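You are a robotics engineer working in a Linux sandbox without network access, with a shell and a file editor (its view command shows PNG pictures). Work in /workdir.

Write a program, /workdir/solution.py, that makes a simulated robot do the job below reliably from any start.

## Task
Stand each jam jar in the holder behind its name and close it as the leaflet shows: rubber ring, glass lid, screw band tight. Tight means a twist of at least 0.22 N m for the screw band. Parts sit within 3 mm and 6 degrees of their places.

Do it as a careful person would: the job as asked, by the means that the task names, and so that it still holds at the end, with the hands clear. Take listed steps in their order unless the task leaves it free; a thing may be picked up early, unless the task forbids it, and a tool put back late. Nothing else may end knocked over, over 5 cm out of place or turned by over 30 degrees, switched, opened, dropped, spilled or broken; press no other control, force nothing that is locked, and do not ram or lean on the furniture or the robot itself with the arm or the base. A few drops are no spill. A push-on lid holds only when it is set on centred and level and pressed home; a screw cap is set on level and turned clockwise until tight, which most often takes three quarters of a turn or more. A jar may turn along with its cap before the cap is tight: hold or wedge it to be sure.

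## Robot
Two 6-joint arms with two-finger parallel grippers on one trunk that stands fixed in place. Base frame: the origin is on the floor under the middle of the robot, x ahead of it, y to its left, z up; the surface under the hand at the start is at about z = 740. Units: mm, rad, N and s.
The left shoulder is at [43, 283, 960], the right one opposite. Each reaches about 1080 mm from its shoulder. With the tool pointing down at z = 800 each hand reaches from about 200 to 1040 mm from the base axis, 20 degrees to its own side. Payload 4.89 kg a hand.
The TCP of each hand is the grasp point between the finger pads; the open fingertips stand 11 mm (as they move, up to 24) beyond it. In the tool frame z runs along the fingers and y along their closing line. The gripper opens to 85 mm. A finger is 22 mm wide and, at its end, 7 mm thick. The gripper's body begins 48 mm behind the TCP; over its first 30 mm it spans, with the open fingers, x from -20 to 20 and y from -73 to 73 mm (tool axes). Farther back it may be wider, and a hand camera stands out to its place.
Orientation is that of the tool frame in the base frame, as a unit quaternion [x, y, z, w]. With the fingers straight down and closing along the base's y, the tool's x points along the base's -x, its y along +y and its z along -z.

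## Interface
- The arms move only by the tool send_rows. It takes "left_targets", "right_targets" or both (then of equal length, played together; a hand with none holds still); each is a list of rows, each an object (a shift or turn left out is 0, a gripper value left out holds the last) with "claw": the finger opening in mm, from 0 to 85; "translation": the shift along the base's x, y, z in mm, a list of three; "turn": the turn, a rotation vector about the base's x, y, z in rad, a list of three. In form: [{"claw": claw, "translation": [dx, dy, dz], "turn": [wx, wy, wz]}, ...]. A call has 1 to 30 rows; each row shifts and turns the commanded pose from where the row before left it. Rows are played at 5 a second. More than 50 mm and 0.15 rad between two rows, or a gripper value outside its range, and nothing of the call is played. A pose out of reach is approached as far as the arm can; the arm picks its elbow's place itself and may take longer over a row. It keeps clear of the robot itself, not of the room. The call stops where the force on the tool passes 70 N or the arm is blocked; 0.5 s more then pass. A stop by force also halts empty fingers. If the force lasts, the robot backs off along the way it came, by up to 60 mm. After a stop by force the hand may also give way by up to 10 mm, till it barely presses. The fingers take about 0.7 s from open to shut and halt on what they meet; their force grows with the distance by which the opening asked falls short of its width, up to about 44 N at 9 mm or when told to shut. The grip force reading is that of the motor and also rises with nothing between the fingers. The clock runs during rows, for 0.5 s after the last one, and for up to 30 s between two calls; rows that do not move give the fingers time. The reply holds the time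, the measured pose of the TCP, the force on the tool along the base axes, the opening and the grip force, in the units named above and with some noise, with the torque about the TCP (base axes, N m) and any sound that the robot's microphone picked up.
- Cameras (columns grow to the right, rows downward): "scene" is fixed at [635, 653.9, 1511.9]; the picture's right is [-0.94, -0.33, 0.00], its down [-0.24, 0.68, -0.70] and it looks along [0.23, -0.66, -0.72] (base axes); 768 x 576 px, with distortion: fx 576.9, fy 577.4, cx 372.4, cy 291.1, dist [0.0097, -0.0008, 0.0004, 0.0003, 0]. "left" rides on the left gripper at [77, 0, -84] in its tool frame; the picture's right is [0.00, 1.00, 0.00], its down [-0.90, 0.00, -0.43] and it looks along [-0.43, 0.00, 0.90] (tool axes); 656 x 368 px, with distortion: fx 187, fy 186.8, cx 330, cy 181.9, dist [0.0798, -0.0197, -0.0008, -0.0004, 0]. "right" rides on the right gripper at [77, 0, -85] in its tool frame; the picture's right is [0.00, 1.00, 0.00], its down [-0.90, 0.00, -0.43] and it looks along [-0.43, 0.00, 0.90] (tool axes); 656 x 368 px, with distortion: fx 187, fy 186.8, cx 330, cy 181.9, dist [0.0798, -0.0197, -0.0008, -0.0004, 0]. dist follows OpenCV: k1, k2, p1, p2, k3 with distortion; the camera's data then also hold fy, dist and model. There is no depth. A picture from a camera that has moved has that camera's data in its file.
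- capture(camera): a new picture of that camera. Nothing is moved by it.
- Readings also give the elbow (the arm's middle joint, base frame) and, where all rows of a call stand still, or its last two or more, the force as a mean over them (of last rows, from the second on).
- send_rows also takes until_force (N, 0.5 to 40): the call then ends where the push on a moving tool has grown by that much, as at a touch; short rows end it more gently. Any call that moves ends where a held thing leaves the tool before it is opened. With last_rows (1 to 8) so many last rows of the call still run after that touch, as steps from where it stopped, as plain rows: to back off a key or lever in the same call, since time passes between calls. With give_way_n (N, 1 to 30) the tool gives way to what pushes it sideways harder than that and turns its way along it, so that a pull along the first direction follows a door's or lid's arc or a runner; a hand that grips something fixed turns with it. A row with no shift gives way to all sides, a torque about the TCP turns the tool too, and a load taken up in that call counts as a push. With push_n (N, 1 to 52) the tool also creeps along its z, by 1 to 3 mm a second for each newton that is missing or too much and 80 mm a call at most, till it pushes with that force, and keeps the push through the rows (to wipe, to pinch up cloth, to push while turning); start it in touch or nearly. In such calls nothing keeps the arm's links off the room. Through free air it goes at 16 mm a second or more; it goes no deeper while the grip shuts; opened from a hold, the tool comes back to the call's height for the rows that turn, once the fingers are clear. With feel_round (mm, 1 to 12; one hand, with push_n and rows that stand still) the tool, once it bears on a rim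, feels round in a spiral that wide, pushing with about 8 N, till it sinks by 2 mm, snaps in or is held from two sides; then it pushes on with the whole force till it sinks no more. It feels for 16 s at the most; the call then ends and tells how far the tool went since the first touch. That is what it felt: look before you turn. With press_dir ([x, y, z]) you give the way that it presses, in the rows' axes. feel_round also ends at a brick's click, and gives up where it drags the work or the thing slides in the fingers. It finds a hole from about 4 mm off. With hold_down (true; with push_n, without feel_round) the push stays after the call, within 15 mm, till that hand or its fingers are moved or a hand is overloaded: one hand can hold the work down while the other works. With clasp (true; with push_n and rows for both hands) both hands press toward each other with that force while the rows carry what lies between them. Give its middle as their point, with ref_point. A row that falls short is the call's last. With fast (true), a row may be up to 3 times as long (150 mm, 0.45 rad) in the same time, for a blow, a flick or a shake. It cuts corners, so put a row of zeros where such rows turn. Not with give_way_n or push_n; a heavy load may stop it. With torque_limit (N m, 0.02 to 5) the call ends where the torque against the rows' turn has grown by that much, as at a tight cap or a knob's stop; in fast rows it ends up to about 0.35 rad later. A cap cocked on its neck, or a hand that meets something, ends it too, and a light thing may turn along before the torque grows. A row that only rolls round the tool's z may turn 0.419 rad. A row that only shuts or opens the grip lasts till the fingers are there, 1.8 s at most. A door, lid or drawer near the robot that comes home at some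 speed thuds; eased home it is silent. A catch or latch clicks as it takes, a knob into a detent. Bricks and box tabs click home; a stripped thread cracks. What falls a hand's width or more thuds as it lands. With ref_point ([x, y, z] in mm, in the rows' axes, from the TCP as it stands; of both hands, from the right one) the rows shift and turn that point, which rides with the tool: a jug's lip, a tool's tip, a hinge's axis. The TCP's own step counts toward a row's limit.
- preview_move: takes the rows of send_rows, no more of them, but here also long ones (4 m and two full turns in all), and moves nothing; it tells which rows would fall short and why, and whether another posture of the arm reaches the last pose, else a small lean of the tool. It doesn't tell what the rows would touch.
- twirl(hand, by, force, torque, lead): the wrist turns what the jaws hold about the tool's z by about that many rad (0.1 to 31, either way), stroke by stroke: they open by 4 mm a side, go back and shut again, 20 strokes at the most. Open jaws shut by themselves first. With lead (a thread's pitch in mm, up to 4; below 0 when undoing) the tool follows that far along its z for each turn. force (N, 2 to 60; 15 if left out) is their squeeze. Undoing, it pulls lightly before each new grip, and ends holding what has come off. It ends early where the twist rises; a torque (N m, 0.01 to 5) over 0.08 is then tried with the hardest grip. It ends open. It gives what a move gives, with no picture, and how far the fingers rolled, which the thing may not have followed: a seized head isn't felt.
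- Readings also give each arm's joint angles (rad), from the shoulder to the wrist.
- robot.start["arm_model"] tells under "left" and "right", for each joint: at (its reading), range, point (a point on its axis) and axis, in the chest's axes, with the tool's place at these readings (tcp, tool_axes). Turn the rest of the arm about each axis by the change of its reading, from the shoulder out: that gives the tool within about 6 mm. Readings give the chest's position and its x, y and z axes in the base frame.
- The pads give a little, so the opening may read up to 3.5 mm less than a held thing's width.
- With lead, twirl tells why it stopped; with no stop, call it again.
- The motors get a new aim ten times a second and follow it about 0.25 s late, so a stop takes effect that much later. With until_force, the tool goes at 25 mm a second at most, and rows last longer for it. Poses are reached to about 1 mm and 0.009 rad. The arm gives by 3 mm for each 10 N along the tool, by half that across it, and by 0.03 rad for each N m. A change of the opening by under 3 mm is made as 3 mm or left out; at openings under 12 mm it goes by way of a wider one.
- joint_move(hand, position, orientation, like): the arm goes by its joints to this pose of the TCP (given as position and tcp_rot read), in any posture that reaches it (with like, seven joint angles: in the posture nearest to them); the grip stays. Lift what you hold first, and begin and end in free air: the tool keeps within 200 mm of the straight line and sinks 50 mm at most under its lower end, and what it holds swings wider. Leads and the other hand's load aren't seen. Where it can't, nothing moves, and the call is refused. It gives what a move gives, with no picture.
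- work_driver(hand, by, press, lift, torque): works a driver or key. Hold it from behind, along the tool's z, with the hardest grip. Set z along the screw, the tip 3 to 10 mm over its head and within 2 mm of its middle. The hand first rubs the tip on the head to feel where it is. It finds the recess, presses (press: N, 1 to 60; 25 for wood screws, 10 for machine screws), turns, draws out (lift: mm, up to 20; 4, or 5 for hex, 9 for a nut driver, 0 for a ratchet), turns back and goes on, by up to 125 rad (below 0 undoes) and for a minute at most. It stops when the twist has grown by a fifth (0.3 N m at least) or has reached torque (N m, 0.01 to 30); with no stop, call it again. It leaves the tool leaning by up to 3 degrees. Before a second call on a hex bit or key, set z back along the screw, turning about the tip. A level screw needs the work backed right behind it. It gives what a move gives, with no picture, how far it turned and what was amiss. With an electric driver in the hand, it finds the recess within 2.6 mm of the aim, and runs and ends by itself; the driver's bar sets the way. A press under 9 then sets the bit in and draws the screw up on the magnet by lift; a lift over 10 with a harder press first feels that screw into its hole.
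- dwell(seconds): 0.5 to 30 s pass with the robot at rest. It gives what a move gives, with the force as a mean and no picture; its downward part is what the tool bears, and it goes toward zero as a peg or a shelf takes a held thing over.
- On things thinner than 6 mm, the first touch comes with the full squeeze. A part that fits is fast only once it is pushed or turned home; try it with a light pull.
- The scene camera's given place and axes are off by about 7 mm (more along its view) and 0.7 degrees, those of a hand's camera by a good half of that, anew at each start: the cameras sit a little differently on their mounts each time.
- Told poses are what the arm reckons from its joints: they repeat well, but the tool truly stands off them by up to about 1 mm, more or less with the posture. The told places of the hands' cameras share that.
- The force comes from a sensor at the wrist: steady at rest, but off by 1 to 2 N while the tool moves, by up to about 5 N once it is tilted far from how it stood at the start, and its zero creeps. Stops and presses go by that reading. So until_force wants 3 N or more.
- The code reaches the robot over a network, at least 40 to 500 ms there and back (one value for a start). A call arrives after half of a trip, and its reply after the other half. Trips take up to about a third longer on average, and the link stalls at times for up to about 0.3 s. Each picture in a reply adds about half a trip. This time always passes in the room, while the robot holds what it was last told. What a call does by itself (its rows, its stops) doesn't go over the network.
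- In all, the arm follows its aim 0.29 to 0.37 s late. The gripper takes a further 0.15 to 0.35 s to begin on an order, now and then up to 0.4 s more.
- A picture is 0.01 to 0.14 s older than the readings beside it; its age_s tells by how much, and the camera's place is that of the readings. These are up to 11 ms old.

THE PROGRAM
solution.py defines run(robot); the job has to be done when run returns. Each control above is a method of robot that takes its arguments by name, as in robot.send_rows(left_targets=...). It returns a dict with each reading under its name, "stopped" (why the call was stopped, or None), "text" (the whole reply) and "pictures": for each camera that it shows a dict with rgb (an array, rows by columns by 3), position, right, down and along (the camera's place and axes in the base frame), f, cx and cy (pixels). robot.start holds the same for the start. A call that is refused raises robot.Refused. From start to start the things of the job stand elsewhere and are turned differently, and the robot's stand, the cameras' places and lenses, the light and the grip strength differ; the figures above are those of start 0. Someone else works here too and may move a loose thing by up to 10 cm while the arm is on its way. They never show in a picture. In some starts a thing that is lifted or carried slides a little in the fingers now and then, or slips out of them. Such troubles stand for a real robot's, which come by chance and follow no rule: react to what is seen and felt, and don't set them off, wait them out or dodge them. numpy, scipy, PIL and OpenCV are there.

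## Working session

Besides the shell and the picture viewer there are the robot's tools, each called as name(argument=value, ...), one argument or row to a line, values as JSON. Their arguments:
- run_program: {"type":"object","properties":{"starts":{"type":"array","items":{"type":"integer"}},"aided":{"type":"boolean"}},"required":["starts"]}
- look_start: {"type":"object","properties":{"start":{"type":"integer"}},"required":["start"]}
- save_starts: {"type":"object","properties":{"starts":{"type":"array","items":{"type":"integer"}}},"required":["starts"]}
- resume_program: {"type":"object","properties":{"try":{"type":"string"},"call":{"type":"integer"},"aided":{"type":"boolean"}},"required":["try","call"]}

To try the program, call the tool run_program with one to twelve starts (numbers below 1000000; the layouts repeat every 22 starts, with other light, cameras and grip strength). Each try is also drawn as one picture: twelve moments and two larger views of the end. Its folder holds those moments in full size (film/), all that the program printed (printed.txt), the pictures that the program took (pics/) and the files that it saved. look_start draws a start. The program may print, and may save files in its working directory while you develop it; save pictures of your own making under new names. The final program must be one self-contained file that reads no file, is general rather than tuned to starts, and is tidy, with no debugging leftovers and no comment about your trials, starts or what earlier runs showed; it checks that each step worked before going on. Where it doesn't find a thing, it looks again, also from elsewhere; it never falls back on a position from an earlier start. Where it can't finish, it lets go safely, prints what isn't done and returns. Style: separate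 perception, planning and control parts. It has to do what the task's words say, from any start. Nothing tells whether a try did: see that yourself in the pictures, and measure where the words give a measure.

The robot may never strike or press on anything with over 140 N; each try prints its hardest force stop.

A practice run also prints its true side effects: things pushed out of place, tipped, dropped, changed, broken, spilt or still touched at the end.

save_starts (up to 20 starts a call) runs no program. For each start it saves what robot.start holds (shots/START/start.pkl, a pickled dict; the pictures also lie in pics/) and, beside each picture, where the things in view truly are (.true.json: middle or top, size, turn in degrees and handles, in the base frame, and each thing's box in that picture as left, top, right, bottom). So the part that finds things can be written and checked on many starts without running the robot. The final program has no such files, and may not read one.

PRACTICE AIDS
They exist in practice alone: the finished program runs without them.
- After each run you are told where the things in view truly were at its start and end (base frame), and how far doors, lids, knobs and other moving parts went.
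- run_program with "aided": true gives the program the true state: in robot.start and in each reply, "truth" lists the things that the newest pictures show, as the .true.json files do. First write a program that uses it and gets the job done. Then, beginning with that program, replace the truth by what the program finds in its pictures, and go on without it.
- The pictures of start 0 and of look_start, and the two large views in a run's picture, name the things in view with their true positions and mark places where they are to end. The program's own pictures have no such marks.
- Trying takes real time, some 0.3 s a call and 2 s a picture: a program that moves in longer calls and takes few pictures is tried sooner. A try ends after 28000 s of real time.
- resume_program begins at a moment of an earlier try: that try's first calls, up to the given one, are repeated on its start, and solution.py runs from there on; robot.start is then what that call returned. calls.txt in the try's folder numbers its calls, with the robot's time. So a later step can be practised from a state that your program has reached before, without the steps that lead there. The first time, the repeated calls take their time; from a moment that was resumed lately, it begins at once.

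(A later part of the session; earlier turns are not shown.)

```bash
cd /workdir && ls && ls src runs
```

```text
build.sh
cam0.py
devhook.py
dv.py
exp1.py
exp2.py
exp3.py
exp4.py
ld.py
lg.sh
lib0.py
m.py
mounts.pkl
pics
runs
shots
solution.py
src
start0
t1.py
t2.py
t3.py
t4.py
t5.py
t6.py
t7.py
v
runs:
003_start0
004_start0
005_start0
006_start13
007_start17
007_start2
007_start5
007_start8
008_start1
009_start1
010_start1
011_start1
012_start1
013_start1
014_start1
015_start1
016_start1
017_start1
018_start1
019_start1

src:
00_head.py
10_camera.py
20_holder.py
30_parts.py
50_plan.py
60_arm.py
```

```bash
cd /workdir && cat src/00_head.py src/10_camera.py src/20_holder.py
```

```text
"""Stand four jam jars in their holder and close each with its ring, lid and band.

Lengths are in mm, angles in rad, forces in N, all in the robot's base frame.
"""
import math
from dataclasses import dataclass
from functools import cached_property

import cv2
import numpy as np
from scipy.optimize import least_squares, linear_sum_assignment
from scipy.spatial.transform import Rotation

TABLE = 740.0
WORK_AREA = ((590, -660), (1130, 660))

MAT_TOP = TABLE + 12
HOLDER_TOP = TABLE + 30
HOLDER_SIZE = (180.0, 170.0)
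POCKETS = ((50.0, -41.0), (50.0, 41.0), (-30.0, -41.0), (-30.0, 41.0))
POCKET_WIDTH = 49.4
LABEL_SIZE, LABEL_OFFSET = (16.7, 62.0), 39.0
JAR_WIDTH = 48.0
BAND_TOP = 825.0


SIDES = {"left": 1, "right": -1}
SHOULDER = (60.0, 420.0, 960.0)
ARM_SPAN, ARM_OFFSET, WRIST_LINK, HAND_LENGTH = 809.0, 134.0, 100.0, 142.0
FINGER_WIDTH = 22.0


# ================================================================ perception

def fingertip(opening):
    """How far the fingertips stand beyond the TCP at this opening."""
    return math.sqrt(57.0 ** 2 - (opening / 2 - 5.5) ** 2) - 32.6


def resample(image, pixels):
    flat = np.asarray(pixels, np.float32).reshape(-1, pixels.shape[-2], 2)
    out = cv2.remap(image, flat[..., 0], flat[..., 1], cv2.INTER_CUBIC, borderMode=cv2.BORDER_REPLICATE)
    return out.reshape(pixels.shape[:-1] + image.shape[2:])


class View:
    """A picture with its camera's pose. A hand camera is placed from the tool's pose and its mount."""

    def __init__(self, picture, tool=None, mount=None):
        self.tool = tool
        self.rgb = picture["rgb"].astype(np.float32)
        self.focal = np.array([picture["f"], picture.get("fy", picture["f"])])
        self.middle = np.array([picture["cx"], picture["cy"]])
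        self.dist = picture.get("dist", np.zeros(5))
        self.told = np.array([picture[k] for k in ("right", "down", "along")], float).T
        self.axes, self.origin = self.told, np.array(picture["position"], float)
        if tool is not None:
            given = np.r_[np.zeros(3), (self.origin - tool.position) @ self.told]
            self.seat(given if mount is None else mount)

    def seat(self, mount):
        """Apply a mount: the camera's turn and its place from the TCP, both in its told axes."""
        self.mount = np.array(mount)
        self.axes = self.told @ Rotation.from_rotvec(mount[:3]).as_matrix()
        self.origin = self.tool.position + self.told @ mount[3:]

    def project(self, points):
        q = (np.asarray(points, float) - self.origin) @ self.axes
        depth = np.maximum(q[..., 2], 1e-3)
        x, y = q[..., 0] / depth, q[..., 1] / depth
        r2 = np.minimum(x * x + y * y, 3.5)
        k1, k2, p1, p2, k3 = self.dist
        g = 1 + r2 * (k1 + r2 * (k2 + r2 * k3))
        lens = np.stack([x * g + 2 * p1 * x * y + p2 * (r2 + 2 * x * x),
                         y * g + p1 * (r2 + 2 * y * y) + 2 * p2 * x * y], -1)
        return np.clip(lens * self.focal + self.middle, -1e4, 1e4)

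    def sample(self, pixels):
        return np.clip(resample(self.rgb, pixels), 0, 255)

    @cached_property
    def edges(self):
        return np.dstack(edge_field(self.rgb, 1.0, 0.4))

    def colours(self, points):
        return self.sample(self.project(points))

    def sees(self, points):
        """Which points lie inside the picture and are not behind the gripper."""
        uv = self.project(points)
        rows, cols = self.rgb.shape[:2]
        seen = (uv > 4).all(-1) & (uv[..., 0] < cols - 5) & (uv[..., 1] < rows - 5)
        if self.tool is None:
            return seen
        eye = self.tool.local(self.origin)
        ray = self.tool.local(points) - eye
        half, tip = self.tool.opening / 2, fingertip(self.tool.opening)
        for plane in (12.0, 0.0, -12.0):
            along = (plane - eye[0]) / np.minimum(ray[..., 0], -1e-6)
            side, back = np.abs(eye[1] + along * ray[..., 1]), tip - eye[2] - along * ray[..., 2]
            inner = half - 2 - np.maximum(back - 36, 0) * max(half - 10, 0) / 34
            outer = np.where(back > 33, 85, half + 11 + 0.3 * back)
            seen &= ~((along < 1) & (((back > -2.5) & (side > inner) & (side < outer)) | (back > 68)))
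        return seen

    def plan(self, low, high, height, step):
        """The level plane at this height as a map (rows along x), its points and its valid part."""
        x, y = np.meshgrid(np.arange(low[0], high[0], step), np.arange(low[1], high[1], step),
                           indexing="ij")
        points = np.stack([x, y, np.full(x.shape, float(height))], -1)
        return self.colours(points), points, self.sees(points)


class Tool:
    """Pose and opening of a gripper."""

    def __init__(self, position, rotation, opening):
        self.position, self.rotation, self.opening = np.array(position, float), rotation, opening

    def local(self, points):
        return (np.asarray(points, float) - self.position) @ self.rotation.as_matrix()

    def world(self, points):
        return np.asarray(points, float) @ self.rotation.as_matrix().T + self.position


def turned(points, yaw):
    """Points turned about the vertical."""
    c, s = math.cos(yaw), math.sin(yaw)
    return np.asarray(points, float) @ np.array([[c, s, 0], [-s, c, 0], [0, 0, 1]])


def up(height):
    return np.array([0.0, 0.0, height])


def distance(a, b):
    """Distance as seen from above."""
    return math.hypot(a[0] - b[0], a[1] - b[1])


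def wrap(angle, period=2 * math.pi):
    return (angle + period / 2) % period - period / 2


class Outline:
    """Edges of a thing: points, tangents, and the side (1 left, -1 right, 0 either) that is bright."""

    def __init__(self, points, tangents, bright=0):
        self.points, self.tangents = np.asarray(points, float), np.asarray(tangents, float)
        self.bright = np.zeros(len(self.points)) + bright

    def __add__(self, other):
        return Outline(np.vstack([self.points, other.points]),
                       np.vstack([self.tangents, other.tangents]), np.r_[self.bright, other.bright])

    def only(self, keep):
        return Outline(self.points[keep], self.tangents[keep], self.bright[keep])

    def at(self, position, yaw=0.0):
        return Outline(turned(self.points, yaw) + position, turned(self.tangents, yaw), self.bright)

    def pitched(self, angle):
        turn = Rotation.from_euler("y", angle)
        return Outline(turn.apply(self.points), turn.apply(self.tangents), self.bright)

    @staticmethod
    def circle(radius, height=0.0, bright=0):
        a = np.linspace(0, 2 * math.pi, int(4 * radius), endpoint=False)
        return Outline(np.c_[radius * np.cos(a), radius * np.sin(a), 0 * a + height],
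                       np.c_[-np.sin(a), np.cos(a), 0 * a], bright)

    @staticmethod
    def line(start, end):
        start, end = np.array(start, float), np.array(end, float)
        length = np.linalg.norm(end - start)
        points = np.linspace(start, end, int(length / 1.5) + 1)
        return Outline(points, np.tile((end - start) / length, (len(points), 1)))

    @staticmethod
    def rectangle(middle, size, corner, bright=0, height=0.0):
        points, tangents = [], []
        for k in range(4):
            out, run = size[k % 2] / 2, size[1 - k % 2] / 2 - corner
            along = np.linspace(-run, run, int(run) + 1)
            side = np.c_[0 * along + out, along, 0 * along + height]
            points.append(turned(side, k * math.pi / 2) + [middle[0], middle[1], 0])
            tangents.append(turned(np.tile([0, 1, 0], (len(along), 1)), k * math.pi / 2))
        return Outline(np.vstack(points), np.vstack(tangents), bright)


def trace(view, outline, reach):
    """Look across each outline point, so many pixels either way, for the picture's edge.

    Returns the edge pixels, the unit normals in the picture, and weights (0 where none is found).
    """
    uv = view.project(outline.points)
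    along = view.project(outline.points + 0.5 * outline.tangents) - uv
    along /= np.linalg.norm(along, axis=1, keepdims=True) + 1e-9
    normal = np.c_[along[:, 1], -along[:, 0]]
    steps = np.arange(-reach - 1, reach + 1.01, 0.25)
    line = uv[:, None] + steps[None, :, None] * normal[:, None]
    profile = sum(view.sample(line + k * along[:, None]) for k in (-1, 0, 1)) / 3
    slope = profile[:, 6:] - profile[:, :-6]
    size = np.linalg.norm(slope, axis=2)
    size[(slope.sum(2) * outline.bright[:, None]) < 0] = 0
    steps = steps[3:-3]
    peak = (size[:, 1:-1] >= size[:, :-2]) & (size[:, 1:-1] > size[:, 2:])
    best = 1 + np.argmax(peak * size[:, 1:-1] * np.exp(-(steps[1:-1] / (1.2 * reach)) ** 2), axis=1)
    index = np.arange(len(uv))
    before, top, after = (size[index, best + k] for k in (-1, 0, 1))
    shift = steps[best] + 0.125 * (before - after) / np.minimum(before - 2 * top + after, -1e-6)
    contrast = top / (profile.mean((1, 2)) + 30)
    found = peak[index, best - 1] & (contrast > 0.06) & view.sees(outline.points)
    weight = np.sqrt(np.minimum(contrast / 0.4, 1)) * found
    return uv + np.where(found, shift, 0)[:, None] * normal, normal, weight


def misfit(view, points, edges):
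    pixels, normal, weight = edges
    return ((view.project(points) - pixels) * normal).sum(1) * weight


def fit(view, shape, pose, reaches=(4, 2, 1.5)):
    """Refine pose so that the outline shape(pose) lies on the picture's edges.

    Returns the pose and the share of the outline's points that have an edge on them.
    """
    pose = np.array(pose, float)
    for reach in reaches:
        edges = trace(view, shape(pose), reach)
        if np.count_nonzero(edges[2]) < 12:
            return pose, 0.0
        step = least_squares(lambda d: np.r_[misfit(view, shape(pose + d).points, edges), 0.02 * d],
                             np.zeros(len(pose)), loss="cauchy", f_scale=reach / 4, max_nfev=15)
        pose = pose + step.x
    points = shape(pose).points
    close = (edges[2] > 0) & (np.abs(misfit(view, points, edges)) < 0.7 * edges[2])
    return pose, close.sum() / max(view.sees(points).sum(), 0.5 * len(points))


def edge_field(image, valid, blur=0.7):
    """Direction of the edges in a map, as a doubled angle, with a length of at most 1."""
    smooth = cv2.GaussianBlur(image, (0, 0), blur)
    gx, gy = np.gradient(smooth, axis=0), np.gradient(smooth, axis=1)
    floor = (0.05 * (smooth.mean(2) + 30)) ** 2
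    scale = valid / ((gx * gx + gy * gy).sum(2) + floor)
    return [cv2.GaussianBlur((part.sum(2) * scale).astype(np.float32), (0, 0), blur)
            for part in (gx * gx - gy * gy, 2 * gx * gy)]


def match(field, outline, step):
    """For each cell of a map, how well a level outline laid there agrees with the edges."""
    cells = np.round(outline.points[:, :2] / step).astype(int)
    half = np.abs(cells).max()
    tx, ty = outline.tangents[:, 0], outline.tangents[:, 1]
    score = 0
    for part, value in zip(field, (ty * ty - tx * tx, -2 * tx * ty)):
        kernel = np.zeros((2 * half + 1, 2 * half + 1), np.float32)
        np.add.at(kernel, tuple((cells + half).T), value / len(cells))
        score = score + cv2.filter2D(part, -1, kernel, borderType=cv2.BORDER_CONSTANT)
    return score


def agreement(view, outline, shifts=np.zeros((1, 3))):
    """For each of these small shifts, how well the outline agrees with the picture's edges."""
    outline = outline.only(view.sees(outline.points))
    if len(outline.points) < 12:
        return np.zeros(len(shifts))
    du, dv = (view.project(outline.points + 0.5 * outline.tangents) - view.project(outline.points)).T
    wanted = np.c_[du * du - dv * dv, -2 * du * dv] / (du * du + dv * dv + 1e-9)[:, None]
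    return (resample(view.edges, view.project(outline.points + shifts[:, None])) * wanted).sum(2).mean(1)


def grid(xs=(0,), ys=(0,), zs=(0,)):
    return np.stack(np.meshgrid(xs, ys, zs), -1).reshape(-1, 3).astype(float)


def peaks(score, points, least, apart):
    """The points at which a score map peaks, best first."""
    top = (score >= cv2.dilate(score, np.ones((apart, apart), np.uint8))) & (score > least)
    return points[top][np.argsort(-score[top])]


@dataclass
class Holder:
    """Pose of the holder: its x axis runs from the front row of pockets to the back row."""
    x: float
    y: float
    yaw: float

    def point(self, ahead, left, height=HOLDER_TOP):
        return turned([ahead, left, height], self.yaw) + [self.x, self.y, 0]

    def pocket(self, index, height=HOLDER_TOP):
        return self.point(*POCKETS[index], height)


def holder_outline(filled=()):
    """Name labels and the rims of the empty pockets."""
    outline = Outline.rectangle((0, 0), HOLDER_SIZE, 16)
    for index, (ahead, left) in enumerate(POCKETS):
        outline += Outline.rectangle((ahead - LABEL_OFFSET, left), LABEL_SIZE, 2, -1)
        if index not in filled:
            outline += Outline.rectangle((ahead, left), (POCKET_WIDTH, POCKET_WIDTH), 2, -1)
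    return outline


def holder_shape(view, holder, filled):
    """The holder's outline, less what its jars hide, as a function of (x, y, 100 * yaw[, rise])."""
    outline = holder_outline(filled)
    placed = outline.at([holder.x, holder.y, HOLDER_TOP], holder.yaw).points
    clear = np.ones(len(placed), bool)
    for index in filled:
        for height in np.linspace(HOLDER_TOP, BAND_TOP + 4, 6):
            part = (height - HOLDER_TOP) / (view.origin[2] - HOLDER_TOP)
            ray = turned(placed + part * (view.origin - placed) - holder.pocket(index), -holder.yaw)
            clear &= np.abs(ray[:, :2]).max(1) > JAR_WIDTH / 2 + 3
    outline = outline.only(clear)
    return lambda pose: outline.at([pose[0], pose[1], HOLDER_TOP + sum(pose[3:])], pose[2] / 100)


def refine_holder(view, holder, filled, rough=False):
    """A rough fit also frees the height, which takes up most of a camera's mount error."""
    start = [holder.x, holder.y, 100 * holder.yaw] + [0.0] * rough
    pose, share = fit(view, holder_shape(view, holder, filled), start,
                      (5, 4, 2, 1.5) if rough else (3, 2, 1.5))
    return Holder(pose[0], pose[1], pose[2] / 100), share


def find_holder(view, filled=()):
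    """The holder anywhere in the picture, or None."""
    step = 2.5
    image, points, valid = view.plan(*WORK_AREA, HOLDER_TOP, step)
    field, outline, found = edge_field(image, valid), holder_outline(filled), []
    for yaw in np.radians(np.arange(-75, 76, 3)):
        score = match(field, outline.at([0, 0, 0], yaw), step)
        found += [(score.max(), Holder(*points.reshape(-1, 3)[score.argmax(), :2], yaw))]
    found.sort(key=lambda item: -item[0])
    holder, share = max((refine_holder(view, guess, filled, True) for _, guess in found[:3]),
                        key=lambda item: item[1])
    return holder if share > 0.5 else None


def calibrate(views, holders, filled=()):
    """The mount error of a hand camera, from pictures of the holder at several turns of the wrist.

    Returns it with the holder's pose and the worst share of matching edges among the pictures.
    """
    shapes = [holder_shape(view, holder, filled) for view, holder in zip(views, holders)]
    poses = [fit(view, shape, [h.x, h.y, 100 * h.yaw, 0], (5, 4, 2))[0]
             for view, shape, h in zip(views, shapes, holders)]
    prior, scale = views[0].mount, np.r_[np.full(3, 0.01), np.ones(3)]

    def residuals(state, traced):
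        for view in views:
            view.seat(prior + state[3:] * scale)
        return [misfit(view, shape(state[:3]).points, edges)
                for view, shape, edges in zip(views, shapes, traced)]

    state = np.r_[np.mean(poses, 0)[:3], np.zeros(6)]
    for reach in (2.5, 2, 1.5):
        traced = [trace(view, shape(pose), reach) for view, shape, pose in zip(views, shapes, poses)]
        state = least_squares(lambda s: np.concatenate(residuals(s, traced) + [0.05 * s[3:]]), state,
                              loss="soft_l1" if reach > 2 else "cauchy", f_scale=reach / 4).x
        errors = residuals(state, traced)
        poses = [state[:3]] * len(views)
    share = min(np.mean(np.abs(error[edges[2] > 0]) < 0.7) if edges[2].any() else 0.0
                for error, edges in zip(errors, traced))
    return views[0].mount, Holder(state[0], state[1], state[2] / 100), share
```

```bash
cd /workdir && cat src/30_parts.py src/50_plan.py src/60_arm.py
```

```text
@dataclass(frozen=True)
class Kind:
    """A kind of part. Heights count from its underside (a lid's: of its disc)."""
    name: str
    side: str       # the hand on whose side it is laid out
    radius: float   # of its top face
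    hole: float
    height: float   # of its top face
    width: float    # between the fingers
    rests: tuple    # heights on which it may lie, the usual one first
    seat: float     # height at which it belongs in the holder


JAR = Kind("jar", "left", 21.4, 13.6, 60.0, 48.0, (MAT_TOP, TABLE), MAT_TOP)
RING = Kind("rubber ring", "left", 21.2, 16.35, 4.0, 42.2, (MAT_TOP + 8, MAT_TOP, TABLE, HOLDER_TOP),
            JAR.seat + 60)
LID = Kind("glass lid", "right", 21.1, 0.0, 7.5, 42.2, (MAT_TOP, MAT_TOP + 6, TABLE + 6, HOLDER_TOP + 6),
           JAR.seat + 64)
BAND = Kind("screw band", "right", 23.9, 14.6, 20.7, 49.5, (MAT_TOP, TABLE, HOLDER_TOP), JAR.seat + 53)


@dataclass
class Part:
    kind: Kind
    position: np.ndarray
    share: float = 1.0
    hue: float = 0.0
    yaw: float = 0.0


def facing(eye, radius, height):
    """The near and the far arc of a circle, as seen from the eye."""
    circle = Outline.circle(radius, height)
    near = circle.points[:, :2] @ eye[:2] > radius ** 2
    return circle.only(near), circle.only(~near)


def floor_arc(eye, radius, low, high):
    """What shows of a hole's lower edge through its upper one."""
    circle = Outline.circle(radius, low)
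    through = circle.points + (eye - circle.points) * (high - low) / (eye[2] - low)
    return circle.only(np.hypot(through[:, 0], through[:, 1]) < radius)


def top_face(kind):
    outline = Outline.circle(kind.radius, kind.height)
    return outline + Outline.circle(kind.hole, kind.height) if kind.hole else outline


def part_outline(kind, eye, held=False):
    """The edges that a part shows to an eye, whose place is given from the part's underside."""
    if kind is JAR:
        return (Outline.circle(kind.radius, kind.height) + Outline.circle(kind.hole, 62.3)
                + floor_arc(eye, kind.hole, 52.4, 62.3) + facing(eye, 20.6, 48)[0])
    if kind is BAND and not held:
        return top_face(kind)
    outline = facing(eye, kind.radius, kind.height)[1] + facing(eye, kind.width / 2, 0)[0]
    if kind.hole:
        low = max(kind.height - 4, 0) if kind is RING else kind.height - 1.5
        outline += facing(eye, kind.hole, kind.height)[0] + floor_arc(eye, kind.hole, low, kind.height)
    return outline


def hue_of(colours):
    """The hue of the most colourful third of these samples, as an angle."""
    red, green, blue = np.reshape(colours, (-1, 3)).T
    chroma = (red - (green + blue) / 2 + 0.866j * (green - blue)) / (red + green + blue + 60)
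    return float(np.angle(chroma[np.abs(chroma) >= np.percentile(np.abs(chroma), 67)].sum()))


def ring_colour(view, position, radius, height):
    return np.median(view.colours(Outline.circle(radius, height).points + position), axis=0) + 1


def looks_like(view, kind, position):
    """Whether the colours of the top face and of its middle are those of this kind."""
    red, green, blue = face = ring_colour(view, position, 19.0, kind.height)
    core = ring_colour(view, position, 6.0, kind.height - 4)
    glare = face.min() > 215
    if kind is RING:
        return red > 1.35 * green and core[0] < 1.25 * core[1]
    if kind is BAND:
        return (glare or blue < 0.8 * green < 0.92 * red < 1.5 * green) and core.sum() < 0.75 * face.sum()
    glass = glare or (red < 1.08 * green and blue > 0.75 * green)
    tinted = np.ptp(core / face) > 0.22 * np.max(core / face)
    return glass and (tinted if kind is JAR else not tinted and core.sum() > 0.8 * face.sum())


def measure(view, kind, position, spread):
    """The part that lies within about spread of this position, at the same height."""
    outline = part_outline(kind, view.origin - position).at(position)
    steps = np.arange(-spread, spread + 0.1, 0.5)
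    shifts = grid(steps, steps)
    start = shifts[agreement(view, outline, shifts).argmax()]
    shift, share = fit(view, lambda pose: outline.at([*pose, 0]), start[:2], (2, 1.5))
    part = Part(kind, position + [*shift, 0], share)
    if kind is JAR:
        rings = [Outline.circle(radius, height).points for radius, height in ((4, 55), (8, 55), (21, 40))]
        part.hue = hue_of(view.colours(np.vstack(rings) + part.position))
    return part


def find_parts(view, kind, rests):
    """All parts of this kind that the picture shows on these heights, the clearest first."""
    step, found = 1.5, []
    low = np.maximum(WORK_AREA[0], view.origin[:2] - [200, 300])
    high = np.minimum(WORK_AREA[1], view.origin[:2] + [300, 300])
    for rest in rests:
        image, points, valid = view.plan(low, high, rest + kind.height, step)
        score = match(edge_field(image, valid), top_face(kind), step)
        for peak in peaks(score, points, 0.2, 15)[:10]:
            part = measure(view, kind, peak - up(kind.height), 1.5)
            if part.share > 0.5 and looks_like(view, kind, part.position):
                found.append(part)
    found.sort(key=lambda part: -part.share - 0.15 * (part.position[2] == kind.rests[0]))
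    return [part for index, part in enumerate(found)
            if all(distance(part.position, other.position) > 30 for other in found[:index])]


def jar_body(eye):
    """The level edges on the faces that a square jar turns to the eye, and its upright outer edges."""
    lines = []
    for quarter in range(4):
        yaw = quarter * math.pi / 2
        ahead, beside = turned(eye, -yaw)[:2]
        if ahead > 34:
            lines += [Outline.line((24, -16, z), (24, 16, z)).at([0, 0, 0], yaw) for z in (3.5, 9, 20, 39.5)]
        else:
            lines.append(Outline.line((23, -16, 44), (23, 16, 44)).at([0, 0, 0], yaw))
    return sum(lines[1:], lines[0])


def jar_yaw(view, position):
    """The turn of a standing jar, up to quarter turns."""
    yaws = np.radians(np.arange(-45, 45, 2.0))
    scores = [agreement(view, jar_body(turned(view.origin - position, -yaw)).at(position, yaw),
                        grid((-0.7, 0, 0.7))).max() for yaw in yaws]
    return float(yaws[np.argmax(scores)])


# ================================================================== planning

def hand_rotation(yaw=0.0, lean=0.0):
    """Fingers down and closing along y, leaned outwards about that line, then turned by yaw."""
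    return Rotation.from_euler("ZY", [yaw, math.pi - lean])


def yaw_of(rotation):
    closing = rotation.apply([0, 1, 0])
    return math.atan2(-closing[0], closing[1])


def straight_rows(shift, start, end, step):
    """Rows for a straight move that starts and ends softly and never winds the wrist past its back."""
    yaws = yaw_of(start), yaw_of(end)
    first, last = (Rotation.from_euler("z", -yaw) * r for yaw, r in zip(yaws, (start, end)))
    tilt, sweep = (last * first.inv()).as_rotvec(), yaws[1] - yaws[0]
    count = math.ceil(max(np.linalg.norm(shift) / step, (np.linalg.norm(tilt) + abs(sweep)) / 0.14, 1))
    marks = np.r_[0, (np.arange(count) + 0.5) / count, 1] if count > 1 else np.array([0.0, 1.0])
    poses = [Rotation.from_euler("z", yaws[0] + mark * sweep) * Rotation.from_rotvec(mark * tilt) * first
             for mark in marks]
    return [{"translation": (shift * part).tolist(), "turn": (after * before.inv()).as_rotvec().tolist()}
            for part, before, after in zip(np.diff(marks), poses, poses[1:])]


def in_reach(side, position, rotation):
    """Whether the arm gets there with its elbow still a little bent."""
    sign = SIDES[side]
    z = rotation.apply([0, 0, 1])
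    wrist = np.asarray(position) - HAND_LENGTH * z - [SHOULDER[0], sign * SHOULDER[1], SHOULDER[2]]
    swing = math.atan2(wrist[1], wrist[0]) + sign * math.asin(ARM_OFFSET / math.hypot(*wrist[:2]))
    across = np.array([-math.sin(swing), math.cos(swing), 0])
    link = np.cross(z, across)
    span = wrist - WRIST_LINK * link / np.linalg.norm(link)
    return np.linalg.norm(span - across * (span @ across)) < ARM_SPAN


def least_lean(side, positions, yaw=0.0, most=40):
    """The smallest lean with which all these positions are in reach, or None."""
    for degrees in range(most + 1):
        rotation = hand_rotation(yaw, math.radians(degrees))
        if all(in_reach(side, position, rotation) for position in positions):
            return math.radians(degrees)
    return None


def tip_drop(opening, lean=0.0):
    """How far the lowest corner of a finger lies below the TCP."""
    return fingertip(opening) * math.cos(lean) + FINGER_WIDTH / 2 * abs(math.sin(lean))


# =================================================================== control

class Setback(Exception):
    """A step did not work out; it may be tried again."""


class Arm:
    """One arm with its gripper and camera, moved by absolute poses."""

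    def __init__(self, robot, side):
        self.robot, self.side, self.mount = robot, side, None
        self.read(robot.start)
        self.aim, self.aim_rotation = self.position, self.rotation

    def read(self, reply):
        self.reply = reply
        self.position = np.array(reply[self.side + "_position"], float)
        self.rotation = Rotation.from_quat(reply[self.side + "_tcp_rot"])
        self.opening = reply[self.side + "_grip_width"]
        self.force = np.array(reply[self.side + "_wrist_force"], float)
        self.moment = np.array(reply[self.side + "_moment"], float)

    def resync(self):
        self.aim, self.aim_rotation = self.position, self.rotation

    def play(self, rows, **options):
        """Send rows; returns why they were stopped, or None."""
        for first in range(0, len(rows), 30):
            self.read(self.robot.send_rows(**{self.side + "_targets": rows[first:first + 30]}, **options))
            if self.reply["stopped"]:
                break
        return self.reply["stopped"]

    def travel(self, position=None, rotation=None, opening=None, step=45.0, **options):
        """Go in a straight line, starting and ending softly; returns why it was stopped, or None."""
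        position = self.aim if position is None else np.array(position, float)
        rotation = self.aim_rotation if rotation is None else rotation
        rows = straight_rows(position - self.aim, self.aim_rotation, rotation, step)
        if opening is not None:
            rows[0]["claw"] = float(opening)
        stopped = self.play(rows + [{"translation": [0, 0, 0]}], **options)
        miss = (self.rotation * rotation.inv()).as_rotvec()
        if stopped or np.linalg.norm(self.position - position) > 3 or np.linalg.norm(miss) > 0.03:
            self.resync()
        else:
            self.aim = position + 0.3 * (self.position - position)
            self.aim_rotation = Rotation.from_rotvec(0.5 * miss) * rotation
        return stopped

    def move(self, position=None, rotation=None, opening=None, step=45.0):
        """A move through free air, which has to arrive."""
        goal = self.aim if position is None else position
        stopped = self.travel(position, rotation, opening, step)
        if stopped or np.linalg.norm(self.position - goal) > 6:
            raise Setback(f"the {self.side} hand did not arrive ({stopped or 'out of reach'})")

    def settle(self, position, rotation, tolerance=0.3, tries=8):
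        """Repeat a short move until the hand's reading is sideways within the tolerance."""
        for attempt in range(tries):
            self.move(position + up(0.5 * (attempt % 2)), rotation, step=12.0)
            off = np.linalg.norm((self.position - position)[:2])
            if off < tolerance * (1 + attempt / tries) and (self.rotation * rotation.inv()).magnitude() < 0.008:
                return

    def feel(self, position, force=5.0, step=5.0):
        """Move until something is touched; tells whether it was."""
        return bool(self.travel(position, step=step, until_force=force))

    def press(self, force, seconds=1.0, **options):
        """Creep straight down until the hand pushes with this force."""
        rows = [{"translation": [0, 0, 0]}] * max(2, round(5 * seconds))
        stopped = self.play(rows, push_n=force, press_dir=[0, 0, -1], **options)
        self.resync()
        return stopped

    def grip(self, opening):
        self.play([{"claw": float(opening)}] * 2)
        return self.opening

    def look(self):
        picture = self.robot.capture(camera=self.side)["pictures"][self.side]
        return View(picture, Tool(self.position, self.rotation, self.opening), self.mount)
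```

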